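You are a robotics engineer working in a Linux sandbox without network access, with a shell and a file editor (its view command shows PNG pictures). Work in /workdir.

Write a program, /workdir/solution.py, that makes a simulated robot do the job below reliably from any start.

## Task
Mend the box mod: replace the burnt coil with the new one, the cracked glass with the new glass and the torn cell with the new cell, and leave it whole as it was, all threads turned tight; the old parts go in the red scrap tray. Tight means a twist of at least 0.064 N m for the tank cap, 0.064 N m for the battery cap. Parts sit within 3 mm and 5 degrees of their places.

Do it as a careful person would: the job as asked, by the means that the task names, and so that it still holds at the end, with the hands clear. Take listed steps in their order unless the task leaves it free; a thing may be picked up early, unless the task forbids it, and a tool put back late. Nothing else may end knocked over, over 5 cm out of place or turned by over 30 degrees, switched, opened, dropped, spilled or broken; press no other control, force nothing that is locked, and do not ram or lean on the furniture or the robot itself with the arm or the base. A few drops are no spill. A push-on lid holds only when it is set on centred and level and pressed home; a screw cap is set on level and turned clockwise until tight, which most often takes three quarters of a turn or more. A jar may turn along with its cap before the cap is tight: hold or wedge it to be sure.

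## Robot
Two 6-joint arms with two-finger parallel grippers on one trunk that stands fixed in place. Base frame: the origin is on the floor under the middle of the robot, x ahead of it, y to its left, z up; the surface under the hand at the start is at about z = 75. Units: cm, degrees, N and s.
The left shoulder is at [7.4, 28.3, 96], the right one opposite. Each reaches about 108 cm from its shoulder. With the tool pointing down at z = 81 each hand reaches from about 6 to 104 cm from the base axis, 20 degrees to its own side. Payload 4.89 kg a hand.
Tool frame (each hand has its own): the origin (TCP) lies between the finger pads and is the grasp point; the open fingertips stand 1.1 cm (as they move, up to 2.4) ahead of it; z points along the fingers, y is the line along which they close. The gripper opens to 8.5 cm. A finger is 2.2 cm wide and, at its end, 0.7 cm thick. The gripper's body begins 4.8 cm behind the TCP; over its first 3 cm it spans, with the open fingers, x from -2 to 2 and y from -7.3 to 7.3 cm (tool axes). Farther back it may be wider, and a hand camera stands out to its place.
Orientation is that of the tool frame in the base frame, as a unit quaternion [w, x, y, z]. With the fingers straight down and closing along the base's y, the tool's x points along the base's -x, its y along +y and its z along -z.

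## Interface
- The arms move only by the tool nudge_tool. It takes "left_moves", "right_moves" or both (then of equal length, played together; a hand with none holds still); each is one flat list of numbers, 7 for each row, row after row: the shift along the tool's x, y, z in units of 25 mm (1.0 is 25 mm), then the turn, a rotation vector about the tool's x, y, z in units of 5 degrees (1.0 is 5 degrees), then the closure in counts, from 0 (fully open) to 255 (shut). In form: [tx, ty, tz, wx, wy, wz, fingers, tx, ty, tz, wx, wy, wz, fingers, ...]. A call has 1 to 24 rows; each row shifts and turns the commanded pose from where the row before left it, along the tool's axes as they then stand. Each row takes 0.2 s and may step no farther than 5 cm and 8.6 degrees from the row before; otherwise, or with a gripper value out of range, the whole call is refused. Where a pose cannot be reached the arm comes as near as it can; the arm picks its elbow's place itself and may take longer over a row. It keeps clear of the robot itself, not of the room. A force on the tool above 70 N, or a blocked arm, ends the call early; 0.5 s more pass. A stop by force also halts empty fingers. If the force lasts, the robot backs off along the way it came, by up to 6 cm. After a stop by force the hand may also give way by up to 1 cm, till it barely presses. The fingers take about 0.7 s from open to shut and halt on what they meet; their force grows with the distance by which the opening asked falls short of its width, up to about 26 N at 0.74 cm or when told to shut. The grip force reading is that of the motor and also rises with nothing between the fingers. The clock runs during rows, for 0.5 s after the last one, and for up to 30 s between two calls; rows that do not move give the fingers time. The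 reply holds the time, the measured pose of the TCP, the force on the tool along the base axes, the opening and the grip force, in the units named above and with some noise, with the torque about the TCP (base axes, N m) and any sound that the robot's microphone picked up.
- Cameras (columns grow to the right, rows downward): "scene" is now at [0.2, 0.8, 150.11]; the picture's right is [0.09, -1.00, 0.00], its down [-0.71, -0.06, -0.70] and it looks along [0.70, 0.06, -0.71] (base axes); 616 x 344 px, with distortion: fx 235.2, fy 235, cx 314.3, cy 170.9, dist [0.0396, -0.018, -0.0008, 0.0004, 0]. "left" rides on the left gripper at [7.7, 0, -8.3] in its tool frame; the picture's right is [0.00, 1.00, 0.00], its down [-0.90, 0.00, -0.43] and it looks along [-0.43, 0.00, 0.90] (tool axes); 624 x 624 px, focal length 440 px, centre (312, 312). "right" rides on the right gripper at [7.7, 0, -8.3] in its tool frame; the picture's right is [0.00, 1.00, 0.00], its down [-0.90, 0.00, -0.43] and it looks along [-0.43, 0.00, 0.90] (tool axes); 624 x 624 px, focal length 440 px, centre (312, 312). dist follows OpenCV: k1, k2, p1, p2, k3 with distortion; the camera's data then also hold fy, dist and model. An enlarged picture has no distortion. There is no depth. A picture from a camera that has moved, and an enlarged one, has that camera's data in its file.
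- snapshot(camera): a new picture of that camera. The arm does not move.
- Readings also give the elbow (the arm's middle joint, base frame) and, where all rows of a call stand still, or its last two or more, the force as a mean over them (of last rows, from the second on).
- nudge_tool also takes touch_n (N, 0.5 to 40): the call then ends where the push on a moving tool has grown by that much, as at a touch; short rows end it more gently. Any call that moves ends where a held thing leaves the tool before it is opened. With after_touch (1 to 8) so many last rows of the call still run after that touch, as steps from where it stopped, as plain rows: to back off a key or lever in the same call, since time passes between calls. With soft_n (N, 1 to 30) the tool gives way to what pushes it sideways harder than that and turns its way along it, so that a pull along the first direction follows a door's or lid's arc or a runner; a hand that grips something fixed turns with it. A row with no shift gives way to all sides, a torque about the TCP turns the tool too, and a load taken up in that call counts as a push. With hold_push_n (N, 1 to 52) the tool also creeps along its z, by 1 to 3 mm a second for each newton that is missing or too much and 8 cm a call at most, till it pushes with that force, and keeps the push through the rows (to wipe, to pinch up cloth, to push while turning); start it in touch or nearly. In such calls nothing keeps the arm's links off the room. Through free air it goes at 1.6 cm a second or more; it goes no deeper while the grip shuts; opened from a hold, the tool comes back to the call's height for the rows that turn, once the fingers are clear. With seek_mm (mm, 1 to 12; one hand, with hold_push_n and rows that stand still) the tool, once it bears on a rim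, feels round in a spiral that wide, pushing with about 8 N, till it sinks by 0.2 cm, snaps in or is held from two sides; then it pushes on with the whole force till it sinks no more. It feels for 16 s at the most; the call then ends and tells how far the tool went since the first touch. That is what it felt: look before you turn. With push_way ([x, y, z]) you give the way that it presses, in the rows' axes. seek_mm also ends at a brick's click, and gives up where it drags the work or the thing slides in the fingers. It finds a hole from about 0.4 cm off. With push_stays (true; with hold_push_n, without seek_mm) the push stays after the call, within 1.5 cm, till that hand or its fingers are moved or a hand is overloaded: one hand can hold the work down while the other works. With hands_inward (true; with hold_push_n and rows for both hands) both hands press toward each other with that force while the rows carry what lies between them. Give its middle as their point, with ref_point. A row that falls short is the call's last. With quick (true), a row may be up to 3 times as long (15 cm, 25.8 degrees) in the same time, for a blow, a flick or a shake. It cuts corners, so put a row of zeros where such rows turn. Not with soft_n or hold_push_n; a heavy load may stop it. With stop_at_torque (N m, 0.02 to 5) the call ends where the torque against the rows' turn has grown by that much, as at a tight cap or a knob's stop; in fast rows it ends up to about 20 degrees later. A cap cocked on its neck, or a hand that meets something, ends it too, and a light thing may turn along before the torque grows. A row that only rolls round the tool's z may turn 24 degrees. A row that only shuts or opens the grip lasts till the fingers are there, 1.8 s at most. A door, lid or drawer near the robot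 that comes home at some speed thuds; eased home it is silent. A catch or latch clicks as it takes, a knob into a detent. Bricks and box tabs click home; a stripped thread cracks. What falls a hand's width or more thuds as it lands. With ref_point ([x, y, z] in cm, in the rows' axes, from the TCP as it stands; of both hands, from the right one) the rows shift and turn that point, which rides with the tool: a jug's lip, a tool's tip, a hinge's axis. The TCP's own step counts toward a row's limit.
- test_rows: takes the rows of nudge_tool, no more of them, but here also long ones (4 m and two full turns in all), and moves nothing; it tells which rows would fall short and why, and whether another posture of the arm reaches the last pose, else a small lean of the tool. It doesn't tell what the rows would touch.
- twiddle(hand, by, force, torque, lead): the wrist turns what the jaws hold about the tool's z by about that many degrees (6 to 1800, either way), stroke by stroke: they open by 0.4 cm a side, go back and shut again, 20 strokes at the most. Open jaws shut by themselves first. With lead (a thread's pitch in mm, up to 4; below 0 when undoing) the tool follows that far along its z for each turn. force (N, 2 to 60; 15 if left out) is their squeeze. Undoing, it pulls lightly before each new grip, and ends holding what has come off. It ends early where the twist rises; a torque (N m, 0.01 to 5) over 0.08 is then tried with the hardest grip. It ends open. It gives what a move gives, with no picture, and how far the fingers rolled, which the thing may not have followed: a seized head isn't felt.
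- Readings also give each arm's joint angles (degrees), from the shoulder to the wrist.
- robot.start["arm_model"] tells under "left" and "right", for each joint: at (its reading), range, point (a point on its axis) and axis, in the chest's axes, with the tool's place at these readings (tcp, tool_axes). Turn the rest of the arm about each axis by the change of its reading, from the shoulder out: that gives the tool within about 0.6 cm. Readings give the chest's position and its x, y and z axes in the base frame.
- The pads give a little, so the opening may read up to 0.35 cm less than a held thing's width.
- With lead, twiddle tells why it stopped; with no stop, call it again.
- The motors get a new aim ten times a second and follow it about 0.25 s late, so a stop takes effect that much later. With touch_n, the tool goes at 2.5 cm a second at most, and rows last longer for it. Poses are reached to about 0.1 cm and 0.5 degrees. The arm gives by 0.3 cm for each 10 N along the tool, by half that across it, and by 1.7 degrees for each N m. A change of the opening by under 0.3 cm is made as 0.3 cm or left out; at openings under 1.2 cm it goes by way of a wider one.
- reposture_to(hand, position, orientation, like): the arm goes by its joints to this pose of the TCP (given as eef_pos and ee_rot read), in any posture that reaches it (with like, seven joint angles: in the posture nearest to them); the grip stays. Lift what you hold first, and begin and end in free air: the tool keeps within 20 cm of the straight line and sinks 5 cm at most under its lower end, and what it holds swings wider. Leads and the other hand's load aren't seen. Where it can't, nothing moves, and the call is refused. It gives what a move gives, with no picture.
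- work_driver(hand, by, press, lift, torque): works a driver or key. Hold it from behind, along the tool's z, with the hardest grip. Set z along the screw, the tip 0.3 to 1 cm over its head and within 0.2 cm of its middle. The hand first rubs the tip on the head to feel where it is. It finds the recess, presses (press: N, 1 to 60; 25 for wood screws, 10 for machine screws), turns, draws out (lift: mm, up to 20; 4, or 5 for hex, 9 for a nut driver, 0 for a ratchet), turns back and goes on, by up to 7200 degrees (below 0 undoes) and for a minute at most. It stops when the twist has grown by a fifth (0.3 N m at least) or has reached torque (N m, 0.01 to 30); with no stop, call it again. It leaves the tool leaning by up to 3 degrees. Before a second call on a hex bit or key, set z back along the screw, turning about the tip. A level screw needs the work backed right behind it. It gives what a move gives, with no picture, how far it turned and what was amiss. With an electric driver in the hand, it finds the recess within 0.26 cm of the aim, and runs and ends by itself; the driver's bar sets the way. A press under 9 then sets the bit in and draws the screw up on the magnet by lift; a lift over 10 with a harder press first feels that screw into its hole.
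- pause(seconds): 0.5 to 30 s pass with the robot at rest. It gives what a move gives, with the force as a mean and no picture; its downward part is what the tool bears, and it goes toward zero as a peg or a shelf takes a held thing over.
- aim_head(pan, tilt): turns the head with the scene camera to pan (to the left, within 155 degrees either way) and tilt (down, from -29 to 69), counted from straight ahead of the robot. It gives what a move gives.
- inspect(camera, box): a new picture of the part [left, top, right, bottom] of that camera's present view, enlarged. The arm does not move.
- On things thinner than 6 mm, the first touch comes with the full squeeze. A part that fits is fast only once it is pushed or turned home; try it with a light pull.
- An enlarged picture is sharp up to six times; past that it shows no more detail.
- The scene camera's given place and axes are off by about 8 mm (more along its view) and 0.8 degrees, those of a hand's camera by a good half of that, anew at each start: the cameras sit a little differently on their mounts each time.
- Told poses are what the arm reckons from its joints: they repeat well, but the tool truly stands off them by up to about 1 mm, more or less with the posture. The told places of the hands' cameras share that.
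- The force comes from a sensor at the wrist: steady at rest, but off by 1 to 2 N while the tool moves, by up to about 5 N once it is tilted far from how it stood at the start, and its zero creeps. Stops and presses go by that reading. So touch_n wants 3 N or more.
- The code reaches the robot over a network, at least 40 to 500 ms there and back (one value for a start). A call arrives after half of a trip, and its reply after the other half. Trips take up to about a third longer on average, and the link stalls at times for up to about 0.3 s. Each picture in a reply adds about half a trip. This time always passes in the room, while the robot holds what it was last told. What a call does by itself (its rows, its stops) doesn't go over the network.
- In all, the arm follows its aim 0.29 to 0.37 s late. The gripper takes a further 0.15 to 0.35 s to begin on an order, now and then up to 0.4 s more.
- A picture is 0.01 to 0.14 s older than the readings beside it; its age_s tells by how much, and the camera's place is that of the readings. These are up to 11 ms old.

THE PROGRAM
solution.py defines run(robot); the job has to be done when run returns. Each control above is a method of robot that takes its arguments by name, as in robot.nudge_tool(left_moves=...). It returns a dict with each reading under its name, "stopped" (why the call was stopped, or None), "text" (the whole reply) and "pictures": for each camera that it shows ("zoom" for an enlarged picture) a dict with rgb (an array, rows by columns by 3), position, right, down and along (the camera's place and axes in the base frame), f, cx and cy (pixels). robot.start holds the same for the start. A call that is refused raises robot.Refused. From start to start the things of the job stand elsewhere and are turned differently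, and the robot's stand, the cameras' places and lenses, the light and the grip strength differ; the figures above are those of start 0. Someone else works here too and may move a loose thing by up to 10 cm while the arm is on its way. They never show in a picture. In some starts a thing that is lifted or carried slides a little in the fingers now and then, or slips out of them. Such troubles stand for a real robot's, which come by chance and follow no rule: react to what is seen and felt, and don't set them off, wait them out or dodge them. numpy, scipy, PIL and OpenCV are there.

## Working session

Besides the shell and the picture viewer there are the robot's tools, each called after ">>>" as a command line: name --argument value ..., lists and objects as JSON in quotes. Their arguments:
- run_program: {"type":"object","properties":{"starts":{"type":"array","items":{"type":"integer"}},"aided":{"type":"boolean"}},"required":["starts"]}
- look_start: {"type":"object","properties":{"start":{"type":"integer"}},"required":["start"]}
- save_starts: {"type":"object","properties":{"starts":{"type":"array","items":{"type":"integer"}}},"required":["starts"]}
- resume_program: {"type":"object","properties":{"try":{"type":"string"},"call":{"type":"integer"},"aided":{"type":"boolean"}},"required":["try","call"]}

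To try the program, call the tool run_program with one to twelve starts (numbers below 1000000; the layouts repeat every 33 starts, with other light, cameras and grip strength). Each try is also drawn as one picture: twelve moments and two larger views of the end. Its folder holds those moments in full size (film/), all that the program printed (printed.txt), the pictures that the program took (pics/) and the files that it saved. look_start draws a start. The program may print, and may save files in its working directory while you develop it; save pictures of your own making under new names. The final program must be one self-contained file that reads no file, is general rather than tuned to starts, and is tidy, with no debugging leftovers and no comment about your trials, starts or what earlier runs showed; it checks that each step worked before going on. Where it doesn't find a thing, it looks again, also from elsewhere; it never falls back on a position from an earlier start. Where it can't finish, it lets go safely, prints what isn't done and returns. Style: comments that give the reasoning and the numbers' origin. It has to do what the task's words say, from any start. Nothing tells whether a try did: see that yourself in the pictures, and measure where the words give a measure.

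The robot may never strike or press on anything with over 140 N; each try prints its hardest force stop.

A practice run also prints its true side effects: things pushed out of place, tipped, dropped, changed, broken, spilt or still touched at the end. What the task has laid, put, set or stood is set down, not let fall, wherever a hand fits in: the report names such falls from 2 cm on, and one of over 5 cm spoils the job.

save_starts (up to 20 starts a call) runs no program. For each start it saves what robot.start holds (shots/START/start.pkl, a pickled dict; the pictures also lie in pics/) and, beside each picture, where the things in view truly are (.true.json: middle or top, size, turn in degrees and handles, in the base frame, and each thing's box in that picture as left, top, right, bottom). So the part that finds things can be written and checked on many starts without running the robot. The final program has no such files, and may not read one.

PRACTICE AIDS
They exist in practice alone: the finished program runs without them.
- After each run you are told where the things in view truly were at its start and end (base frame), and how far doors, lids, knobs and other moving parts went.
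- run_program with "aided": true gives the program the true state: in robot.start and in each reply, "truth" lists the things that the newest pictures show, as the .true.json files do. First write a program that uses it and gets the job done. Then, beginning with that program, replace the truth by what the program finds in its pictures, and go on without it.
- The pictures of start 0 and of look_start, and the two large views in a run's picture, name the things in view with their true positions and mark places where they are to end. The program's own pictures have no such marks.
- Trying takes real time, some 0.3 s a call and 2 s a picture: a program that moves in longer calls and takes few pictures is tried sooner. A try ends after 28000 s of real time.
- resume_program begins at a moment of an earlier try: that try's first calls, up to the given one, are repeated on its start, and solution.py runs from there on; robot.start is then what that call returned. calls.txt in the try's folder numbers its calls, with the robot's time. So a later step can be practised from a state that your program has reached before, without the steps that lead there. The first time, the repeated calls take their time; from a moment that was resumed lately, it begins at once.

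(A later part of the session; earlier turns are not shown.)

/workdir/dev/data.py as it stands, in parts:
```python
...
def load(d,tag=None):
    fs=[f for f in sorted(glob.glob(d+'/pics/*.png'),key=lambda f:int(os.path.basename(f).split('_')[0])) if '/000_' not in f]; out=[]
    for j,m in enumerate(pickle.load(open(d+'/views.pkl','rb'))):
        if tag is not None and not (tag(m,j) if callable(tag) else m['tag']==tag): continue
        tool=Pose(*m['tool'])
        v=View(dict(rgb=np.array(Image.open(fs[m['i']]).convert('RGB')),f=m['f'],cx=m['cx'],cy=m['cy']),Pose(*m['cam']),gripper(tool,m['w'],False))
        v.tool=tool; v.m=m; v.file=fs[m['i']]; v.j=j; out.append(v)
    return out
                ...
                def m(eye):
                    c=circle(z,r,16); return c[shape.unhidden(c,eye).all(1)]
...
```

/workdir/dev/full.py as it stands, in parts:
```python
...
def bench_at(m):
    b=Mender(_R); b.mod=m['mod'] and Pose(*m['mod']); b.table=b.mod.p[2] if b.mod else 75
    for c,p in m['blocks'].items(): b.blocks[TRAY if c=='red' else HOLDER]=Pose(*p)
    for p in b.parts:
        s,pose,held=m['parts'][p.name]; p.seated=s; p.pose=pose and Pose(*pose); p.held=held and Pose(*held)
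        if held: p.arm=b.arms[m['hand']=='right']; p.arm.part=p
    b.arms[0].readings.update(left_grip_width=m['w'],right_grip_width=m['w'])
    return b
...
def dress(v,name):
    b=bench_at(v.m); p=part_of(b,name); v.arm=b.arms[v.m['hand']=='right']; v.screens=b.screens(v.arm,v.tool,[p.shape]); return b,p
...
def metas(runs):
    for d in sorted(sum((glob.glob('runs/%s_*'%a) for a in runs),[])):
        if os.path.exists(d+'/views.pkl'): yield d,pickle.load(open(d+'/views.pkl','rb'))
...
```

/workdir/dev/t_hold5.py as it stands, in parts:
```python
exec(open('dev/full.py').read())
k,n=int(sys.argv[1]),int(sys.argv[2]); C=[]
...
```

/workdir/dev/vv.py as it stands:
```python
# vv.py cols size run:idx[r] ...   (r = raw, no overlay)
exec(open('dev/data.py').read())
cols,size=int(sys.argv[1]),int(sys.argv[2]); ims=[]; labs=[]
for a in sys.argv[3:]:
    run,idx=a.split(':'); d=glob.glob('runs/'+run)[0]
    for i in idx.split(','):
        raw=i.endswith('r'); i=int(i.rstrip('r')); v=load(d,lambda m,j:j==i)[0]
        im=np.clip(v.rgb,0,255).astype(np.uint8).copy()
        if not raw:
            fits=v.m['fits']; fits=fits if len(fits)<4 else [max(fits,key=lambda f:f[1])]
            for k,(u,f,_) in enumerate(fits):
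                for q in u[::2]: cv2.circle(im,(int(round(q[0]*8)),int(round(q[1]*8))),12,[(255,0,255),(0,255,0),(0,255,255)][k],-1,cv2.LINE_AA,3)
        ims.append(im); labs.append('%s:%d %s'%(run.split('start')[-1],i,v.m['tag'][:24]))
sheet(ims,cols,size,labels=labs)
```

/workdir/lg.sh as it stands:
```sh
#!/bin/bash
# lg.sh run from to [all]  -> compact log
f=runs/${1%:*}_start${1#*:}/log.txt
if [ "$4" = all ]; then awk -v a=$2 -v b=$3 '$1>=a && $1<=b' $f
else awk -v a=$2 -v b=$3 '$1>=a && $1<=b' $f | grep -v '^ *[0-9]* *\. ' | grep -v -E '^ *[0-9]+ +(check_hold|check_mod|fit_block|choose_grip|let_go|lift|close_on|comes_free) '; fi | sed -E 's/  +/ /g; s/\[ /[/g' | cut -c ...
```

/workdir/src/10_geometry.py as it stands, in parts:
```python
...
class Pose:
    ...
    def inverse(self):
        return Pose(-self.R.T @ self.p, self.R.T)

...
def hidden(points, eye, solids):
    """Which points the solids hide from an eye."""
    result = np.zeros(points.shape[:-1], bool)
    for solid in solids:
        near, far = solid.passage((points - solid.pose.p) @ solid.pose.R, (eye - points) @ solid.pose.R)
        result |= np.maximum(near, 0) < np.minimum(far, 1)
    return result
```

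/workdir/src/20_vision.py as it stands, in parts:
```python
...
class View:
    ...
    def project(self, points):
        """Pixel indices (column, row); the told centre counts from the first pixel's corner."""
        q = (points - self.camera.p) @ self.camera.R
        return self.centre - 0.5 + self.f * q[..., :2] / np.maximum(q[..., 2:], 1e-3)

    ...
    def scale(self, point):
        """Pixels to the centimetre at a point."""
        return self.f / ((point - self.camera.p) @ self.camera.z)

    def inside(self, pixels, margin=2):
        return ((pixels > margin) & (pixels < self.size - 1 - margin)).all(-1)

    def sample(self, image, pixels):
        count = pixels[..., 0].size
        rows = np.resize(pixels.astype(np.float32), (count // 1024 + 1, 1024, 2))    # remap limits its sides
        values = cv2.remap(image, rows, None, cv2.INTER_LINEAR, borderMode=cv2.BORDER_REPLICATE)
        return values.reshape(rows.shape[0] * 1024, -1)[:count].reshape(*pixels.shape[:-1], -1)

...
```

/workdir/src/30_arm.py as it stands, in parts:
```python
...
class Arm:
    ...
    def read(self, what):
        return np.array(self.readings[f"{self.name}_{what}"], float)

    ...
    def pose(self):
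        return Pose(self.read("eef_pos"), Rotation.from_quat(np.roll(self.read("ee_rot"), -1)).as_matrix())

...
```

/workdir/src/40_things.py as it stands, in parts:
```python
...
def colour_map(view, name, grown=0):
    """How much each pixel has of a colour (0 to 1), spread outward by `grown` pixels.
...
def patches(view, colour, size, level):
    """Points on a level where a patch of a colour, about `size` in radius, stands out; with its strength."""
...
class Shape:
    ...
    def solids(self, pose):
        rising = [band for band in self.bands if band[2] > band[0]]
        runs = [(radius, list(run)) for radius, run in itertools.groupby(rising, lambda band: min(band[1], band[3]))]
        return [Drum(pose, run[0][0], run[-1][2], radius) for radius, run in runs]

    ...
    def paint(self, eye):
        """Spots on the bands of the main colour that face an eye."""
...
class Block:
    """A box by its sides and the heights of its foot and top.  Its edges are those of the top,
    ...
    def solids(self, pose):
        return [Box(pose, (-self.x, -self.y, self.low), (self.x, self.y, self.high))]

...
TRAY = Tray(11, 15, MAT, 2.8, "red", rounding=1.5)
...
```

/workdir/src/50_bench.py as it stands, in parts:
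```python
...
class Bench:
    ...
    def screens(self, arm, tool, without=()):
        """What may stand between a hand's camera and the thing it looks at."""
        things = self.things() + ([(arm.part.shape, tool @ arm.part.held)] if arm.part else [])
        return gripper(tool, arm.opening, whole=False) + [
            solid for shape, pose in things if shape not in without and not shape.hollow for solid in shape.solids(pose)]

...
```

>>> run_program --starts '[11,12,13,14,19,36,38,41]' --aided true

```text
start 11: the program ran to its end; ended at 1274 s after 722 calls; force stops 0; side effects: none; picture: runs/030_start11/film.png
truly, at the start (base frame, cm): new glass middle [89.7, 6.2, 76.7], turned -116.0 degrees; new cell middle [76.6, 1.1, 75.9], turned -93.0 degrees; new coil middle [79.4, 11.9, 75.6], turned -141.0 degrees; tank cap middle [84.8, -10.3, 88.0], turned -90.0 degrees; battery cap middle [84.8, -14.1, 84.5], turned -90.0 degrees; cracked glass middle [84.8, -10.3, 85.9], turned -90.0 degrees; scrap tray top [85.8, -34.1, 75.7], turned -89.0 degrees; red scrap tray middle [85.8, -34.1, 76.5], turned -89.0 degrees
truly, at the end (base frame, cm): new glass middle [84.8, -10.4, 85.9], turned -57.0 degrees; new cell middle [84.8, -14.2, 81.8], turned -18.0 degrees; new coil middle [84.8, -10.3, 85.2], turned 52.0 degrees; tank cap middle [84.8, -10.3, 88.0], turned -136.0 degrees; battery cap middle [84.8, -14.1, 84.5], turned -47.0 degrees; burnt coil middle [85.8, -35.4, 77.0], turned -91.0 degrees; cracked glass middle [85.9, -38.4, 77.1], turned -90.0 degrees; torn cell middle [85.6, -31.1, 76.6], turned -105.0 degrees; scrap tray top [85.8, -34.1, 75.7], turned -89.0 degrees
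truly, parts that move: 12 V socket switch turns from -12 (shut) to 12 (open) degrees: -12 at the start, -12 to -12 on the way, -12 at the end; outlet B switch turns from -12 (shut) to 12 (open) degrees: -12 at the start, -12 to -12 on the way, -12 at the end; puff tester's pump knob slides from 0 (shut) to 78 (open) mm: -0 at the start, -0 to -0 on the way, -0 at the end; blister cover turns from 0 (shut) to 120 (open) degrees: -0 at the start, -0 to -0 on the way, -0 at the end
drop new coil [-9. 20. 10.]
Trying again: the new coil is not in the fingers.
The tank cap is tight: 0.24 N m after 724 degrees.
drop battery cap [-9. -5. 16.]
Trying again: the battery cap is not in the fingers.
drop torn cell [-13.  -6.  15.]
Trying again: the torn cell is not in the fingers.
drop new cell [-11.  11.  11.]
Trying again: the new cell is not in the fingers.
The battery cap is tight: 0.25 N m after 720 degrees.
The mod is mended.
calls 722 pictures 93 time 1274 cpu 75 wall 574

start 12: the program ran to its end; ended at 591 s after 249 calls; force stops 0; side effects: none; picture: runs/030_start12/film.png
truly, at the start (base frame, cm): new glass middle [90.5, 18.8, 76.7], turned 32.0 degrees; new cell middle [79.0, 20.1, 78.2], turned 107.0 degrees; new coil middle [81.1, 27.5, 75.9], turned 86.0 degrees; tank cap middle [84.8, 9.7, 88.0], turned -90.0 degrees; battery cap middle [84.8, 5.9, 84.5], turned -90.0 degrees; cracked glass middle [84.8, 9.7, 85.9], turned -90.0 degrees; scrap tray top [92.0, -14.8, 75.7], turned -87.0 degrees; red scrap tray middle [92.0, -14.8, 76.5], turned -87.0 degrees
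truly, at the end (base frame, cm): new glass middle [90.5, 18.8, 76.7], turned 32.0 degrees; new cell middle [79.0, 20.1, 78.2], turned 107.0 degrees; new coil middle [81.1, 27.5, 75.9], turned 86.0 degrees; tank cap middle [70.9, -0.2, 76.9], turned 179.0 degrees; battery cap middle [84.8, 5.9, 84.5], turned -90.0 degrees; burnt coil middle [92.0, -16.2, 76.3], turned 180.0 degrees; cracked glass middle [91.9, -19.1, 77.1], turned -135.0 degrees; scrap tray top [92.0, -14.8, 75.7], turned -87.0 degrees
truly, parts that move: puff tester's pump knob slides from 0 (shut) to 78 (open) mm: -0 at the start, -0 to -0 on the way, -0 at the end; battery test key slides from 0 (shut) to 2 (open) mm: -0 at the start, -0 to -0 on the way, -0 at the end; blister cover turns from 0 (shut) to 120 (open) degrees: -0 at the start, -0 to -0 on the way, -0 at the end; near tobacco pack's tray slides from 0 (shut) to 78 (open) mm: 0 at the start, 0 to 0 on the way, 0 at the end; kit box right flap turns from 0 (shut) to 100 (open) degrees: 14 at the start, 14 to 14 on the way, 14 at the end
drop burnt coil [-16.  -5.  13.]
Trying again: the burnt coil is not in the fingers.
Trying again: the burnt coil is not as it was.
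Stopped: no hand can get at the burnt coil. Not done: scrap the burnt coil, fit the new coil, fit the new glass, screw on the tank cap, take off the battery cap, scrap the torn cell, fit the new cell, screw on the battery cap, check the cracked glass in the tray, check the burnt coil in the tray, check the torn cell in the tray.
calls 249 pictures 50 time 590 cpu 84 wall 335

start 13: the program ran to its end; ended at 1091 s after 663 calls; force stops 0; side effects: none; picture: runs/030_start13/film.png
truly, at the start (base frame, cm): new glass middle [84.1, 9.6, 76.7], turned 14.0 degrees; new cell middle [74.1, 22.1, 78.2], turned 106.0 degrees; new coil middle [85.6, 22.2, 75.9], turned 114.0 degrees; tank cap middle [79.8, -0.3, 88.0], turned -90.0 degrees; battery cap middle [79.8, -4.1, 84.5], turned -90.0 degrees; cracked glass middle [79.8, -0.3, 85.9], turned -90.0 degrees; scrap tray top [84.6, -21.2, 75.7], turned -108.0 degrees; box mod middle [79.8, -2.2, 80.5], turned -90.0 degrees; red scrap tray middle [84.6, -21.2, 76.5], turned -108.0 degrees; service cradle middle [79.8, -2.2, 77.0], turned -90.0 degrees; new parts holder middle [79.8, 17.0, 76.3], turned -90.0 degrees
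truly, at the end (base frame, cm): new glass middle [79.8, -0.4, 85.9], turned -66.0 degrees; new cell middle [79.7, -4.1, 81.8], turned -165.0 degrees; new coil middle [79.8, -0.3, 85.2], turned 14.0 degrees; tank cap middle [79.8, -0.3, 88.0], turned 25.0 degrees; battery cap middle [79.8, -4.1, 84.5], turned -19.0 degrees; burnt coil middle [84.0, -22.4, 77.0], turned -151.0 degrees; cracked glass middle [83.0, -25.2, 77.1], turned -105.0 degrees; torn cell middle [85.2, -18.3, 76.6], turned 60.0 degrees; scrap tray top [84.6, -21.2, 75.7], turned -108.0 degrees
truly, parts that move: 12 V socket switch turns from -12 (shut) to 12 (open) degrees: -12 at the start, -12 to -12 on the way, -12 at the end; puff tester's pump knob slides from 0 (shut) to 78 (open) mm: -0 at the start, -0 to -0 on the way, -0 at the end; blister cover turns from 0 (shut) to 120 (open) degrees: -0 at the start, -0 to -0 on the way, -0 at the end; near tobacco pack's tray slides from 0 (shut) to 78 (open) mm: 0 at the start, 0 to 0 on the way, 0 at the end
drop tank cap [-5. -1. 16.]
Trying again: the tank cap is not in the fingers.
drop burnt coil [ 1. -5. 16.]
Trying again: the burnt coil is not in the fingers.
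drop new glass [ 1.  5. 14.]
Trying again: the new glass is not in the fingers.
The tank cap is tight: 0.18 N m after 724 degrees.
The battery cap is tight: 0.31 N m after 721 degrees.
The mod is mended.
calls 663 pictures 86 time 1091 cpu 104 wall 542

start 14: the program ran to its end; ended at 1364 s after 662 calls; force stops 0; side effects: none; picture: runs/030_start14/film.png
truly, at the start (base frame, cm): new glass middle [92.1, -2.1, 76.5], turned 56.0 degrees; new cell middle [79.7, 7.4, 78.2], turned 80.0 degrees; new coil middle [83.7, 15.9, 75.9], turned -150.0 degrees; tank cap middle [84.8, -10.3, 88.0], turned -90.0 degrees; battery cap middle [84.8, -14.1, 84.5], turned -90.0 degrees; cracked glass middle [84.8, -10.3, 85.9], turned -90.0 degrees; scrap tray top [92.1, -31.2, 75.7], turned -97.0 degrees
truly, at the end (base frame, cm): new glass middle [84.8, -10.3, 85.9], turned -107.0 degrees; new cell middle [84.8, -14.1, 81.8], turned 155.0 degrees; new coil middle [84.8, -10.3, 85.2], turned 172.0 degrees; tank cap middle [84.8, -10.3, 88.0], turned -117.0 degrees; battery cap middle [84.8, -14.1, 84.5], turned -52.0 degrees; burnt coil middle [91.9, -32.5, 77.0], turned -90.0 degrees; cracked glass middle [91.5, -35.5, 77.1], turned -91.0 degrees; torn cell middle [91.6, -28.1, 76.6], turned 89.0 degrees; scrap tray top [92.1, -31.2, 75.7], turned -97.0 degrees
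truly, parts that move: 12 V socket switch turns from -12 (shut) to 12 (open) degrees: -12 at the start, -12 to -12 on the way, -12 at the end; outlet B switch turns from -12 (shut) to 12 (open) degrees: -12 at the start, -12 to -12 on the way, -12 at the end; puff tester's pump knob slides from 0 (shut) to 78 (open) mm: -0 at the start, -0 to -0 on the way, -0 at the end; blister cover turns from 0 (shut) to 120 (open) degrees: -0 at the start, -0 to -0 on the way, -0 at the end
drop tank cap [-16.  -7.  16.]
Trying again: the tank cap is not in the fingers.
drop new glass [-0.  9. 11.]
Trying again: the new glass is not in the fingers.
The tank cap is tight: 0.30 N m after 731 degrees.
drop torn cell [ -1. -10.  11.]
Trying again: the torn cell is not in the fingers.
drop new cell [-7. 19. 21.]
Trying again: the new cell is not in the fingers.
The battery cap is tight: 0.27 N m after 721 degrees.
The mod is mended.
calls 662 pictures 90 time 1364 cpu 80 wall 581

start 19: the program ran to its end; ended at 1299 s after 614 calls; force stops 0; side effects: none; picture: runs/030_start19/film.png
truly, at the start (base frame, cm): new glass middle [74.5, 14.8, 76.4], turned -76.0 degrees; new cell middle [74.7, 26.5, 78.2], turned 86.0 degrees; new coil middle [80.7, 13.0, 75.9], turned 161.0 degrees; tank cap middle [79.8, 4.7, 88.0], turned -90.0 degrees; battery cap middle [79.8, 0.9, 84.5], turned -90.0 degrees; cracked glass middle [79.8, 4.7, 85.9], turned -90.0 degrees; scrap tray top [83.7, -16.0, 75.7], turned -116.0 degrees; new parts holder middle [82.4, 24.1, 76.3], turned -83.0 degrees; box mod middle [79.8, 2.8, 80.5], turned -90.0 degrees
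truly, at the end (base frame, cm): new glass middle [79.9, 4.7, 85.9], turned 26.0 degrees; new cell middle [79.8, 0.9, 81.8], turned 166.0 degrees; new coil middle [79.8, 4.7, 85.2], turned 145.0 degrees; tank cap middle [79.8, 4.7, 88.0], turned -51.0 degrees; battery cap middle [79.8, 0.9, 84.5], turned -15.0 degrees; burnt coil middle [83.1, -17.1, 77.0], turned -104.0 degrees; cracked glass middle [81.9, -20.0, 77.1], turned -120.0 degrees; torn cell middle [84.9, -13.7, 76.6], turned -90.0 degrees; scrap tray top [83.7, -16.0, 75.7], turned -116.0 degrees
truly, parts that move: puff tester's pump knob slides from 0 (shut) to 78 (open) mm: -0 at the start, -0 to -0 on the way, -0 at the end; blister cover turns from 0 (shut) to 120 (open) degrees: -0 at the start, -0 to -0 on the way, -0 at the end; 12 V socket switch turns from -12 (shut) to 12 (open) degrees: -12 at the start, -12 to -12 on the way, -12 at the end
drop new coil [-5.  4. 13.]
Trying again: the new coil is not in the fingers.
drop tank cap [-0.  2. 17.]
Trying again: the tank cap is not in the fingers.
Trying again: the mod was not where it had been.
The tank cap is tight: 0.44 N m after 723 degrees.
drop torn cell [-22.  -4.  15.]
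Trying again: the torn cell is not in the fingers.
The battery cap is tight: 0.40 N m after 720 degrees.
The mod is mended.
calls 614 pictures 81 time 1299 cpu 99 wall 584

start 36: the program ran to its end; ended at 1453 s after 737 calls; force stops 0; side effects: none; picture: runs/030_start36/film.png
truly, at the start (base frame, cm): new glass middle [79.6, 15.0, 78.1], turned 73.0 degrees; new cell middle [71.1, 19.8, 75.9], turned 90.0 degrees; new coil middle [85.6, 23.9, 75.9], turned -161.0 degrees; tank cap middle [79.8, 4.7, 88.0], turned -90.0 degrees; battery cap middle [79.8, 0.9, 84.5], turned -90.0 degrees; cracked glass middle [79.8, 4.7, 85.9], turned -90.0 degrees; scrap tray top [84.0, -19.7, 75.7], turned -70.0 degrees; new parts holder middle [79.8, 22.0, 76.3], turned -90.0 degrees
truly, at the end (base frame, cm): new glass middle [79.8, 4.7, 85.9], turned 178.0 degrees; new cell middle [79.8, 0.9, 81.8], turned -100.0 degrees; new coil middle [79.8, 4.7, 85.2], turned 56.0 degrees; tank cap middle [79.8, 4.7, 88.0], turned -62.0 degrees; battery cap middle [79.8, 0.9, 84.5], turned -82.0 degrees; burnt coil middle [84.4, -21.0, 77.0], turned -82.0 degrees; cracked glass middle [85.1, -23.9, 77.1], turned -75.0 degrees; torn cell middle [82.8, -16.6, 76.6], turned 105.0 degrees; scrap tray top [84.0, -19.7, 75.7], turned -70.0 degrees
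truly, parts that move: puff tester's pump knob slides from 0 (shut) to 78 (open) mm: -0 at the start, -0 to -0 on the way, -0 at the end; blister cover turns from 0 (shut) to 120 (open) degrees: -0 at the start, -0 to -0 on the way, -0 at the end; 12 V socket switch turns from -12 (shut) to 12 (open) degrees: -12 at the start, -12 to -12 on the way, -12 at the end; near tobacco pack's tray slides from 0 (shut) to 78 (open) mm: 0 at the start, 0 to 0 on the way, 0 at the end
drop burnt coil [-0.  2. 16.]
Trying again: the burnt coil is not in the fingers.
Trying again: the burnt coil holds fast.
Trying again: the new coil is not as it was.
drop new coil [-8.  5. 12.]
Trying again: the new coil is not in the fingers.
The tank cap is tight: 0.23 N m after 722 degrees.
drop new cell [-9. 17. 10.]
Trying again: the new cell is not in the fingers.
Trying again: the battery cap is not as it was.
The battery cap is tight: 0.24 N m after 721 degrees.
The mod is mended.
calls 737 pictures 96 time 1453 cpu 76 wall 620

start 38: the program ran to its end; ended at 1947 s after 763 calls; force stops 0; side effects: cell cap on the floor; picture: runs/030_start38/film.png
truly, at the start (base frame, cm): new glass middle [86.1, 4.7, 76.6], turned -92.0 degrees; new cell middle [74.4, 14.5, 78.2], turned -166.0 degrees; new coil middle [74.3, 24.0, 75.6], turned 103.0 degrees; tank cap middle [79.8, -5.3, 88.0], turned -90.0 degrees; battery cap middle [79.8, -9.1, 84.5], turned -90.0 degrees; cracked glass middle [79.8, -5.3, 85.9], turned -90.0 degrees; scrap tray top [84.4, -29.3, 75.7], turned -128.0 degrees; new parts holder middle [79.8, 12.0, 76.3], turned -90.0 degrees; red scrap tray middle [84.4, -29.3, 76.5], turned -128.0 degrees; puff tester's pump knob middle [92.1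, -54.0, 78.2], slid to -0.0 (shut 0.0, open 7.8); box mod middle [79.8, -7.2, 80.5], turned -90.0 degrees
truly, at the end (base frame, cm): new glass middle [79.8, -5.4, 85.9], turned -84.0 degrees; new cell middle [74.4, 14.5, 78.2], turned -166.0 degrees; new coil middle [79.8, -5.3, 85.2], turned -122.0 degrees; tank cap middle [79.8, -5.3, 88.0], turned -69.0 degrees; burnt coil middle [83.4, -30.9, 77.0], turned -136.0 degrees; cracked glass middle [81.8, -33.0, 77.1], turned -146.0 degrees; torn cell middle [79.8, -9.2, 81.8], turned -89.0 degrees; scrap tray top [84.4, -29.3, 75.7], turned -128.0 degrees
truly, parts that move: puff tester's pump knob slides from 0 (shut) to 78 (open) mm: -0 at the start, -0 to -0 on the way, -0 at the end; 12 V socket switch turns from -12 (shut) to 12 (open) degrees: -12 at the start, -12 to -12 on the way, -12 at the end; blister cover turns from 0 (shut) to 120 (open) degrees: -0 at the start, -0 to -0 on the way, -0 at the end; adapter's folding pins turns from 0 (shut) to 90 (open) degrees: 0 at the start, 0 to 0 on the way, 0 at the end; outlet B switch turns from -12 (shut) to 12 (open) degrees: -12 at the start, -12 to -12 on the way, -12 at the end; near tobacco pack's tray slides from 0 (shut) to 78 (open) mm: 0 at the start, 0 to 0 on the way, 0 at the end; battery test key slides from 0 (shut) to 2 (open) mm: -0 at the start, -0 to -0 on the way, -0 at the end; kit box right flap turns from 0 (shut) to 100 (open) degrees: 14 at the start, 14 to 14 on the way, 14 at the end
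drop tank cap [-14.  -8.  13.]
Trying again: the tank cap is not in the fingers.
Trying again: the new glass is not as it was.
The tank cap is tight: 0.17 N m after 721 degrees.
drop battery cap [-1. -2. 16.]
Trying again: the battery cap is not in the fingers.
Stopped: the battery cap was not found. Not done: take off the battery cap, scrap the torn cell, fit the new cell, screw on the battery cap, check the cracked glass in the tray, check the burnt coil in the tray, check the torn cell in the tray.
calls 763 pictures 168 time 1946 cpu 486 wall 1124

start 41: the program ran to its end; ended at 1334 s after 694 calls; force stops 0; side effects: cell torn was dropped, not set down; picture: runs/030_start41/film.png
truly, at the start (base frame, cm): new glass middle [79.8, 31.6, 76.4], turned 148.0 degrees; new cell middle [90.6, 32.5, 78.5], turned -15.0 degrees; new coil middle [93.4, 10.4, 75.9], turned -19.0 degrees; tank cap middle [84.8, 9.7, 88.0], turned -90.0 degrees; battery cap middle [84.8, 5.9, 84.5], turned -90.0 degrees; cracked glass middle [84.8, 9.7, 85.9], turned -90.0 degrees; scrap tray top [88.5, -14.1, 75.7], turned -74.0 degrees
truly, at the end (base frame, cm): new glass middle [84.8, 9.6, 85.9], turned 132.0 degrees; new cell middle [84.8, 5.8, 81.8], turned 75.0 degrees; new coil middle [84.8, 9.7, 85.2], turned -123.0 degrees; tank cap middle [84.8, 9.7, 88.0], turned -62.0 degrees; battery cap middle [84.8, 5.9, 84.5], turned -80.0 degrees; burnt coil middle [89.2, -15.9, 77.0], turned 88.0 degrees; cracked glass middle [89.6, -18.2, 77.1], turned -119.0 degrees; torn cell middle [88.7, -13.7, 76.6], turned 121.0 degrees; scrap tray top [88.5, -14.1, 75.7], turned -74.0 degrees
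truly, parts that move: puff tester's pump knob slides from 0 (shut) to 78 (open) mm: -0 at the start, -0 to -0 on the way, -0 at the end; battery test key slides from 0 (shut) to 2 (open) mm: -0 at the start, -0 to -0 on the way, -0 at the end; blister cover turns from 0 (shut) to 120 (open) degrees: -0 at the start, -0 to -0 on the way, -0 at the end; 12 V socket switch turns from -12 (shut) to 12 (open) degrees: -12 at the start, -12 to -12 on the way, -12 at the end; near tobacco pack's tray slides from 0 (shut) to 78 (open) mm: 0 at the start, 0 to 0 on the way, 0 at the end; adapter's folding pins turns from 0 (shut) to 90 (open) degrees: 0 at the start, 0 to 0 on the way, 0 at the end; outlet B switch turns from -12 (shut) to 12 (open) degrees: -12 at the start, -12 to -12 on the way, -12 at the end
drop new coil [-14.   8.  13.]
Trying again: the new coil is not in the fingers.
drop new glass [-0.  4. 16.]
Trying again: the new glass is not in the fingers.
The tank cap is tight: 0.23 N m after 723 degrees.
drop torn cell [  0. -17.  11.]
Trying again: the torn cell is not in the fingers.
Trying again: the battery cap is not as it was.
The battery cap is tight: 0.38 N m after 720 degrees.
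The mod is mended.
calls 694 pictures 99 time 1334 cpu 96 wall 603
```

```bash
cd /workdir && for f in runs/030_start*/log.txt runs/028_start*/log.txt; do awk -v f=${f:5:11} '/ tighten /&&!/= tighten/{on=1;s="";n=0;next} /= tighten/{print f,g,s;on=0} on&&/ \. /{n++; for(i=1;i<=NF;i++){if($i=="Tz")t=$(i+1); if($i=="w")g=$(i+2)}; if(n>2)s=s" "t}' $f; done | cut -c1-120
```

```text
030_start11 27.7  -0.01 0.01 0.01 0.11 0.12 0.15 0.24
030_start11 28.1  -0.03 -0.03 -0.03 0.09 0.1 0.22
030_start13 33.3  -0.01 0.07 0.12 0.13 0.12 0.12 0.16
030_start13 32.2  0.0 0.11 0.12 0.12 0.31
030_start14 27.5  -0.01 0.1 0.11 0.1 0.1 0.29
030_start14 27.4  -0.01 0.11 0.11 0.11 0.25
030_start19 43.9  0.02 0.13 0.13 0.14 0.13 0.46
030_start19 43.4  0.01 0.13 0.14 0.13 0.13 0.41
030_start36 22.5  -0.01 0.11 0.12 0.12 0.23
030_start36 22.7  0.01 0.11 0.13 0.12 0.13 0.24
030_start38 28.4  0.0 0.09 0.11 0.1 0.1 0.17
030_start41 22.9  0.0 0.11 0.12 0.11 0.12 0.23
030_start41 22.5  0.01 0.11 0.12 0.13 0.38
028_start10 34.0  0.02 0.13 0.13 0.28
028_start10 34.1  0.0 0.1 0.12 0.12 0.09
028_start16 42.1  0.01 0.1 0.11 0.11 0.28
028_start16 41.7  0.0 0.06 0.13 0.12 0.34
028_start2/ 38.2  -0.01 0.14
028_start2/ 37.7  -0.01 0.08 0.12 0.14
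028_start4/ 30.2  -0.01 0.1 0.1 0.32
028_start4/ 29.6  -0.01 0.1 0.11 0.18
028_start5/ 25.1  -0.03 0.06 0.1 0.1 0.16
028_start5/ 24.9  -0.03 -0.03 0.09 0.15
028_start6/ 31.2  0.03 0.12 0.12 0.22
028_start6/ 31.0  0.03 0.13 0.14 0.19
028_start7/ 22.0  0.01 0.13 0.14 0.18
028_start7/ 21.3  0.01 0.09 0.17
028_start9/ 39.0  -0.02 0.09 0.1 0.22
028_start9/ 38.8  -0.02 0.11 0.19
```

```bash
cd /workdir && W=140 ./lg.sh 030:12 178 249 | grep -v -E ' fit \(' | head -40; echo; W=150 ./lg.sh 030:36 120 175 | grep -v -E ' fit \(v[0-9]+\) .*paint' | head -50
```

```text
 182 = identify False (8s)
 182 identify burnt coil [67.37 7.89 77.02] (75.17)
 188 = identify True P[67.75 8.48 75.56] z[0.2 -0.98 -0. ] 
 188 scrap burnt coil
 188 = choose_grip right tilt 90 P[67.75 8.48 77.5 ] z[-0. 0. -1.] 
 191 check_part burnt coil right
 193 = check_part None P[67.78 8.54 75.57] z[0.2 -0.98 0. ] 
 202 = close_on None held [0.01 0. 1.94] 
 203 TRUTH burnt coil [67.7, 8.5, 77.6] yaw -168.0 tilt 90
 203 set_down burnt coil ()
 204 TRUTH burnt coil [91.7, -16.3, 81.1] yaw 180.0 tilt 90
 206 = fit_block True 
 208 = check_hold None held [0.01 -0. 1.92] tilt 90.2 
 209 TRUTH burnt coil [91.9, -16.1, 77.3] yaw 180.0 tilt 90
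 210 TRUTH burnt coil [91.9, -16.2, 76.3] yaw 180.0 tilt 90
 212 = let_go P[91.89 -16.17 76.3 ] z[-0. -1. 0.] 
 212 check_part burnt coil right
 214 !! Mishap('the burnt coil is not as it was')
 214 find burnt coil
 218 = fit_block True 
 218 seek burnt coil [91.89 -16.17 76.32]
 221 identify burnt coil [89.16 -9.57 77.02] (75.17 75.72)
 227 = identify False (13s)
 227 identify burnt coil [94.01 -23.61 77.02] (75.17)
 233 = identify False (9s)
 233 identify burnt coil [93.44 -9.19 77.02] (75.17 75.72)
 239 = identify False (13s)
 242 identify burnt coil [106.63 -8.38 77.02] (75.17)
 248 = identify True P[106.1 -9.65 76.36] z[0.33 0.78 -0.54] (8s)
 248 scrap burnt coil
 248 !! Trouble('no hand can get at the burnt coil')

 120 fit (v18) found 0.76 moved [0.02 0.2 0. ] 
 120 = fit_block True 
 122 = check_hold None held [0. 0. 2.23] tilt 0.1 
 123 TRUTH cracked glass [85.1, -23.9, 78.1] yaw -75.0 tilt 0
 124 TRUTH cracked glass [85.1, -23.9, 77.1] yaw -75.0 tilt 0
 126 = let_go P[85.2 -23.83 77.12] z[0. -0. 1.] 
 126 check_part cracked glass right
 128 = check_part None P[85.24 -23.84 77.09] z[-0. 0. 1.] 
 128 = scrap True 
 128 scrap burnt coil
 128 = choose_grip right tilt 0 P[79.88 4.74 87.66] z[0. 0. -1.] 
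 132 fit (v21) found 0.58 moved [-0.02 -0.01 0. ] 
 132 = check_mod None [79.88 2.94 74.99] yaw 0.3 
 141 = close_on None held [0.04 0. 2.4 ] 
 142 TRUTH burnt coil [79.8, 4.7, 86.5] yaw -90.0 tilt 0
 143 = comes_free True 
 144 set_down burnt coil ()
 145 TRUTH burnt coil [79.7, 4.7, 90.9] yaw -90.0 tilt 0
 145 !! DROP burnt coil [79.76 4.86 90.78]
 146 TRUTH burnt coil [79.8, 4.7, 85.3] yaw -82.0 tilt 0
 148 !! Mishap('the burnt coil is not in the fingers')
 148 find burnt coil
 148 height_on_mod burnt coil
 153 fit (v22) found 0.53 moved [-0.01 -0.04 0. ] 
 153 = check_mod None [79.88 2.92 74.99] yaw 0.3 
 153 = height_on_mod 0.13 
 153 scrap burnt coil
 153 = choose_grip right tilt 0 P[79.87 4.82 87.66] z[0. 0. -1.] 
 158 fit (v23) found 0.55 moved [-0.03 -0.02 0. ] 
 158 = check_mod None [79.87 2.92 74.99] yaw 0.2 
 167 = close_on None held [0.02 0. 2.51] 
 168 TRUTH burnt coil [79.8, 4.7, 86.5] yaw -82.0 tilt 0
 170 TRUTH burnt coil [79.8, 4.7, 85.4] yaw -82.0 tilt 0
 170 = comes_free False 
 170 !! Mishap('the burnt coil holds fast')
 172 = let_go P[79.83 4.72 85.23] z[-0. -0. 1.] 
 172 scrap burnt coil
 172 = choose_grip right tilt 0 P[79.86 4.82 87.66] z[0. 0. -1.] 
```

```bash
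cd /workdir && export OMP_NUM_THREADS=1 OPENBLAS_NUM_THREADS=1; W=170 ./lg.sh 030:36 158 172 all | grep -v ' fit (' ; W=150 ./lg.sh 030:12 214 214 | grep ' fit (' ; grep -n -B3 -A1 'mod was not where' runs/030_start19/log.txt | cut -c1-120; W=150 ./lg.sh 030:19 275 310 | grep -v ' fit (' | head -30; python3 - <<'E'
import pickle
for s,ns in((12,(214,221,224,227,245,248)),(36,range(195,225)),(19,range(270,310))):
    V=pickle.load(open('runs/030_start%d/views.pkl'%s,'rb'))
    print([(j,m['n'],m['tag'][:5]) for j,m in enumerate(V) if m['n'] in ns])
E
```

```text
 158 check_mod v23
 158 = check_mod None [79.87 2.92 74.99] yaw 0.2 
 159 . r 1 touch_=6 [79.79, 4.83, 89.2] F [-0.8, -0.2, 0.4] Tz -0.01 w 2.31 0.0 
 160 . r 8 touch_=4 [79.91, 4.79, 87.67] F [-1.3, 0.7, 1.0] Tz -0.02 w 2.31 0.1 
 161 . r 1 [79.91, 4.78, 87.85] F [-0.5, -0.2, -0.1] Tz -0.01 w 2.31 0.1 
 162 . r 1 [79.79, 4.88, 87.68] F [-0.8, 0.3, 0.4] Tz -0.01 w 2.31 0.2 
 163 . r 1 [79.88, 4.8, 87.88] F [-0.6, 0.6, 0.1] Tz -0.02 w 2.31 0.0 
 164 . r 1 [79.88, 4.79, 87.66] F [-0.9, 0.3, 0.7] Tz -0.01 w 2.31 0.0 
 165 . r 1 [79.87, 4.94, 87.85] F [-1.0, 0.3, 0.1] Tz 0.01 w 2.31 0.0 
 166 . r 1 [79.86, 4.86, 87.7] F [-1.6, -0.5, 0.8] Tz -0.01 w 2.31 0.0 
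 167 . r 1 [79.86, 4.74, 87.69] F [-1.0, 0.1, 0.4] Tz -0.01 w 1.21 22.5 
 167 = close_on None held [0.02 0. 2.51] 
 167 comes_free right 1.20
 168 TRUTH burnt coil [79.8, 4.7, 86.5] yaw -82.0 tilt 0
 168 . r 9 touch_=15 [79.84, 4.75, 88.84] F [-0.5, 0.3, -0.8] Tz 0.0 w 1.21 23.0 
 170 TRUTH burnt coil [79.8, 4.7, 85.4] yaw -82.0 tilt 0
 170 . r 8 touch_=8 [79.82, 4.76, 87.74] F [-0.4, -0.5, 0.5] Tz 0.0 w 1.21 22.8 
 170 = comes_free False 
 170 !! Mishap('the burnt coil holds fast')
 170 let_go burnt coil
 171 . r 1 [79.82, 4.76, 87.74] F [-0.9, -0.6, 0.8] Tz -0.01 w 2.28 0.1 
 172 . r 4 [79.81, 4.75, 90.93] F [-0.5, 0.2, -0.7] Tz -0.02 w 2.28 0.1 
 172 = let_go P[79.83 4.72 85.23] z[-0. -0. 1.] 
 172 scrap burnt coil
 172 close_on burnt coil ()
 172 choose_grip burnt coil ()
 172 = choose_grip right tilt 0 P[79.86 4.82 87.66] z[0. 0. -1.] 
 214 fit (v33) found 0.18 moved [-0.02 0. 0. ] paint 0.77
 214 fit (v33) found 0.43 moved [-0. -0.01 -0. ] paint 0.91
 214 fit (v33) found 0.30 moved [-0.01 -0.01 -0. ] paint 0.94
 214 fit (v33) found 0.44 moved [-0.01 0.11 0. ] paint 0.91
 214 fit (v33) found 0.33 moved [-0. 0.04 0. ] paint 0.89
 214 fit (v33) found 0.32 moved [-0. 0.01 -0. ] paint 0.81
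 214 fit (v33) found 0.32 moved [-0. 0. -0.] paint 0.77
715- 307      fit (v48 v49) found 0.21 moved [-0.03 -0.03  0.05] 
716- 307      fit (v48 v49) found 0.23 moved [ 0.03 -0.01 -0.04] 
717- 307     = find_mod True [79.75  2.86 74.85] yaw -0.2 (20s)
718: 307     !! Mishap('the mod was not where it had been')
719- 307  find tank cap
 275 TRUTH new glass [79.8, 4.7, 85.9] yaw 29.0 tilt 0
 275 = lower_onto_mod True 
 277 = let_go P[79.84 4.68 85.89] z[-0. 0. 1.] 
 277 height_on_mod new glass left
 279 = check_mod None [79.81 2.77 75.04] yaw -0.4 
 279 = height_on_mod -0.04 
 279 = fit True 
 279 fit tank cap
 279 = choose_grip left tilt 0 P[65.81 -5.29 78.76] z[-0. 0. -1.] 
 281 check_part tank cap left
 283 = check_part None P[65.81 -5.29 76.95] z[0. -0. 1.] 
 288 = close_on None held [0.02 -0. 1.85] 
 289 TRUTH tank cap [65.8, -5.3, 78.8] yaw -180.0 tilt 0
 289 lower_onto_mod tank cap
 290 TRUTH tank cap [79.8, 4.8, 92.1] yaw -60.0 tilt 0
 290 !! DROP tank cap [79.78 4.77 92.11]
 291 TRUTH tank cap [79.8, 4.7, 88.2] yaw -50.0 tilt 0
 293 !! Mishap('the tank cap is not in the fingers')
 293 find tank cap
 293 height_on_mod tank cap
 298 find_mod [79.81 2.77 81.54]
 307 = find_mod True [79.75 2.86 74.85] yaw -0.2 (20s)
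 307 !! Mishap('the mod was not where it had been')
 307 find tank cap
 307 height_on_mod tank cap
 310 = check_mod None [79.75 2.81 74.85] yaw -0.1 
 310 = height_on_mod 0.28 
 310 fit tank cap
 310 = choose_grip right tilt 0 P[79.75 4.71 89.65] z[0. 0. -1.] 
[(33, 214, 'check'), (35, 221, 'seek '), (36, 224, 'ident'), (37, 227, 'ident'), (43, 245, 'ident'), (44, 248, 'ident')]
[(27, 199, 'check'), (28, 204, 'check'), (29, 217, 'set_d'), (30, 223, 'check')]
[(42, 271, 'lower'), (43, 273, 'lower'), (44, 279, 'heigh'), (45, 283, 'check'), (46, 298, 'heigh'), (47, 301, 'find_'), (48, 304, 'find_'), (49, 307, 'find_')]
```

```bash
cd /workdir && export OMP_NUM_THREADS=1 OPENBLAS_NUM_THREADS=1; W=150 ./lg.sh 030:19 293 307 | grep ' fit (' | head -12;  W=150 ./lg.sh 030:36 197 225 | grep -v ' fit (' | head -20; python3 dev/vv.py 5 320 030_start12:33r,33,35r,43 030_start19:46,48 030_start36:27r,28r,30
```

```text
 298 fit (v46) found 0.23 moved [0.01 0.02 0. ] 
 307 fit (v48 v49) found 0.38 moved [0.13 0.05 -0.19] 
 307 fit (v48 v49) found 0.23 moved [-0.03 -0.04 0.02] 
 307 fit (v48 v49) found 0.31 moved [0.05 0.03 -0.14] 
 307 fit (v48 v49) found 0.25 moved [0.04 -0.02 -0.04] 
 307 fit (v48 v49) found 0.23 moved [0. 0.03 0.02] 
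 307 fit (v48 v49) found 0.20 moved [0. 0.01 0.06] 
 307 fit (v48 v49) found 0.22 moved [-0. -0.02 0.02] 
 307 fit (v48 v49) found 0.21 moved [0.09 0.1 -0.12] 
 307 fit (v48 v49) found 0.19 moved [-0.02 -0. -0.01] 
 307 fit (v48 v49) found 0.23 moved [0.04 0.08 -0.04] 
 307 fit (v48 v49) found 0.29 moved [0.14 0.06 -0.16] 
 197 = let_go P[84.49 -20.87 76.87] z[0.01 0. 1. ] 
 197 check_part burnt coil right
 199 = check_part None P[84.53 -20.98 76.98] z[-0. -0. 1.] 
 199 = scrap True 
 199 fit new coil
 199 = choose_grip left tilt 52 P[84.3 23.47 77.96] z[0.58 0.2 -0.79] 
 202 check_part new coil left
 204 = check_part None P[85.65 23.93 75.89] z[-0.94 -0.34 0. ] 
 213 = close_on None held [0.24 -0. 2.47] 
 214 TRUTH new coil [85.6, 23.9, 77.9] yaw -68.0 tilt 90
 214 set_down new coil ()
 215 TRUTH new coil [65.9, 10.9, 79.4] yaw 27.0 tilt 1
 217 = check_hold None held [0.24 0. 2.46] tilt 52.0 
 218 TRUTH new coil [65.9, 10.9, 77.4] yaw 27.0 tilt 1
 219 TRUTH new coil [65.9, 10.9, 76.3] yaw 27.0 tilt 0
 221 = let_go P[65.9 10.91 76.24] z[0. -0. 1.] 
 221 check_part new coil left
 223 !! Mishap('the new coil is not as it was')
 223 find new coil
 223 seek new coil [65.9 10.91 76.29]
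```

View /tmp/m.png

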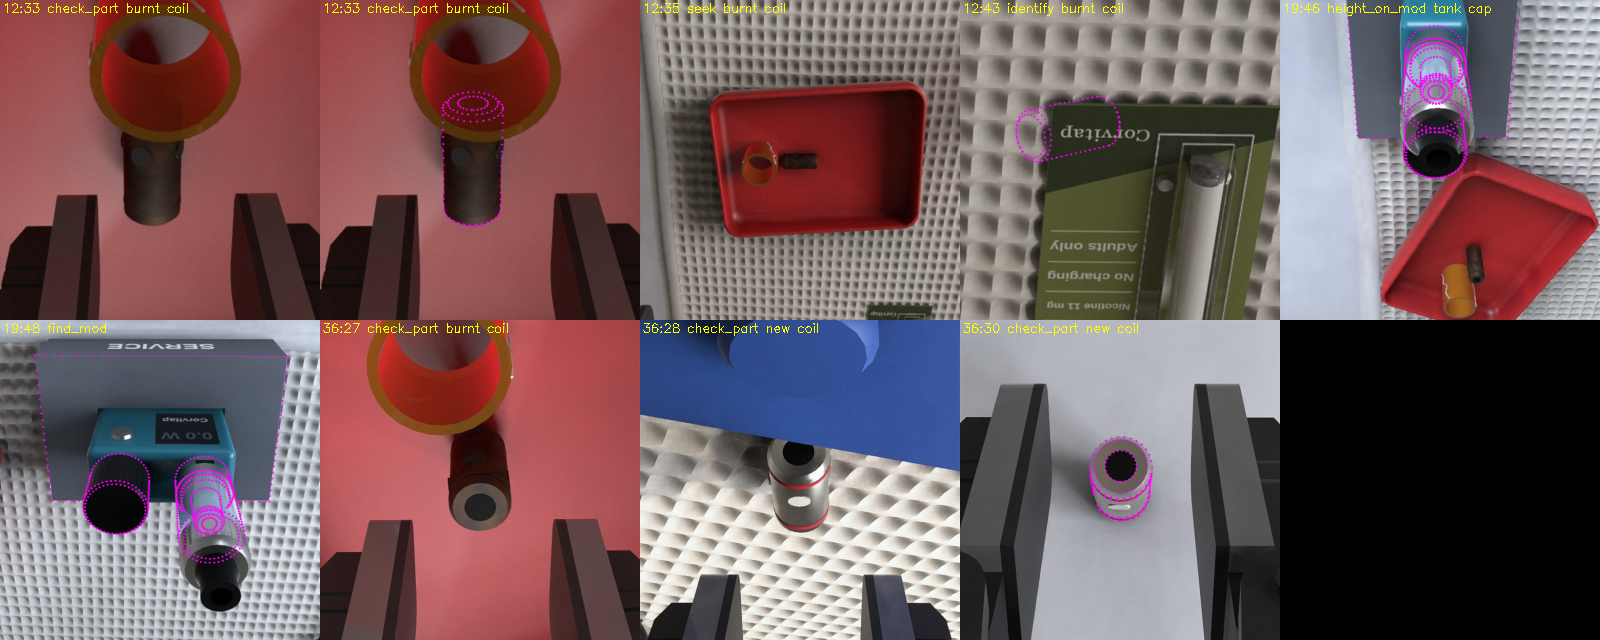

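```bash
cd /workdir && export OMP_NUM_THREADS=1 OPENBLAS_NUM_THREADS=1; W=150 ./lg.sh 030:36 223 223 | grep ' fit (' | awk '{printf "%s/%s ", $5,$NF}'; echo; cat > dev/t_seek.py <<'E'
exec(open('dev/full.py').read())
import collections
R=collections.defaultdict(list)
for d,V in metas(sys.argv[1].split(',')):
    js=[j for j,m in enumerate(V) if m['tag'].startswith('seek')][:40]
    for v in load(d,lambda m,i:i in js):
        b=bench_at(v.m); arm=b.arms[v.m['hand']=='right']
        for name,t in v.m['truth'].items():
            ps=[p for p in b.parts if p.name==name]
            if not ps or ps[0].seated or ps[0].held or t[0][2]>b.table+4.5 or (name.startswith('new') and name!=v.m['tag'][5:]): continue
            p=ps[0]; P=np.array(t[0]); v.screens=b.screens(arm,v.tool,[p.shape]); 
            if p.shape.colour=='red': v.screens+=Block.solids(TRAY,b.blocks[TRAY])
            if not v.inside(v.project(P),40) or hidden(P[None],v.camera.p,v.screens)[0]: continue
            c=patches(v,p.shape.colour,1.3,b.table+2); u=v.project(P); sc=v.scale(P)
            k=next((i for i,(s,q) in enumerate(c) if np.linalg.norm(v.project(q)-u)<sc*(p.shape.half+.3)),99)
            R[name].append(k)
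            if k>2: print(d[5:],v.j,name,k,P,'%.3f'%(c[k][0] if k<99 else 0),['%.3f'%s for s,_ in c[:4]])
for n,r in R.items(): print(n,sorted(collections.Counter(r).items()))
E
timeout 400 python3 dev/t_seek.py 029,030 | tail -50
```

```text
0.87/0.00 0.85/0.00 0.47/0.55 0.42/1.00 0.37/0.33 0.46/0.00 0.40/0.99 
029_start14 56 burnt coil 3 [ 92.  -32.5  77. ] 0.199 ['0.427', '0.265', '0.231', '0.199']
029_start15 31 new coil 99 [65.8  0.7 76.3] 0.000 []
029_start19 44 burnt coil 4 [ 83. -17.  77.] 0.171 ['0.305', '0.283', '0.247', '0.182']
029_start19 51 burnt coil 4 [ 83. -17.  77.] 0.170 ['0.251', '0.250', '0.241', '0.217']
030_start12 35 burnt coil 4 [ 92.  -16.2  76.3] 0.219 ['0.399', '0.373', '0.370', '0.370']
030_start14 59 burnt coil 3 [ 91.9 -32.5  77. ] 0.196 ['0.420', '0.270', '0.263', '0.196']
030_start36 31 new coil 99 [65.9 10.9 76.3] 0.000 []
030_start38 100 burnt coil 6 [ 83.4 -30.9  77. ] 0.136 ['0.288', '0.279', '0.231', '0.199']
030_start38 148 burnt coil 5 [ 83.4 -30.9  77. ] 0.032 ['0.356', '0.302', '0.128', '0.121']
new cell [(0, 19)]
new glass [(0, 19)]
new coil [(0, 26), (2, 1), (99, 2)]
battery cap [(0, 14)]
torn cell [(0, 7), (1, 1)]
tank cap [(0, 18), (1, 1)]
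burnt coil [(0, 1), (1, 3), (2, 1), (3, 2), (4, 3), (5, 1), (6, 1)]
cracked glass [(0, 9)]
```

```bash
cd /workdir && export OMP_NUM_THREADS=1 OPENBLAS_NUM_THREADS=1; cat > /tmp/a.py <<'E'
exec(open('dev/full.py').read())
for d,j in(('030_start12',35),('029_start19',44),('030_start38',100),('030_start38',148),('029_start14',56)):
    v,=load('runs/'+d,lambda m,i:i==j); b,p=dress(v,'burnt coil'); P=np.array(v.m['truth']['burnt coil'][0])
    c=patches(v,'dark',1.3,b.table+2); T=np.dstack(v.cache['tints'])
    print(d,j,'coil',v.sample(cv2.blur(T,(5,5)),v.project(P[None]))[0],'others',*[v.sample(cv2.blur(T,(5,5)),v.project(q[None]))[0] for _,q in c[:4]])
for d,V in metas(['028']):
    js=[j for j,m in enumerate(V) if m['tag']=='check_part burnt coil'][-2:]
    for v in load(d,lambda m,i:i in js):
        b,p=dress(v,'burnt coil'); colour_map(v,'dark'); T=np.dstack(v.cache['tints']); s=p.pose@p.shape.paint(p.pose.inverse()@v.camera.p)
        x=v.sample(T,v.project(s)); print(np.percentile(x[:,0],[50,90]),end=' ')
E
timeout 200 python3 /tmp/a.py
```

```text
030_start12 35 coil [ 0.26 -0.19 -1.59] others [ 1.04 -0.   -2.08] [ 0.04 -0.04 -0.86] [ 0.97 -0.02 -2.06] [-0.06 -0.12 -0.84]
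029_start19 44 coil [ 0.01  0.03 -2.11] others [-0.11 -0.26 -1.04] [ 1.05 -0.01 -2.01] [ 1.17  0.02 -2.  ] [ 0.04 -0.03 -1.  ]
030_start38 100 coil [ 0.26 -0.17 -1.5 ] others [ 0.03 -0.01 -1.06] [-0.11 -0.31 -1.01] [ 0.96  0.04 -1.88] [ 0.04 -0.03 -0.93]
030_start38 148 coil [ 0.43 -0.18 -2.  ] others [-0.23  0.09 -1.12] [ 0.06 -0.07 -0.88] [ 0.98 -0.03 -1.75] [ 0.05 -0.08 -0.71]
029_start14 56 coil [ 0.33 -0.21 -1.34] others [ 0.11 -0.12 -1.48] [ 1.15 -0.04 -2.08] [ 0.16 -0.12 -1.57] [ 0.46 -0.24 -1.75]
[0.57 0.86] [0.41 0.7 ] [0.72 0.94] [0.28 0.75] [0.85 1.06] [0.24 0.8 ] [0.42 0.83] [0.53 0.9 ] [0.4  0.71] [0.47 0.78] [0.52 0.88] [0.48 0.8 ] [0.52 0.87] [0.25 0.62] [0.41 0.82] [0.46 0.75] 
```

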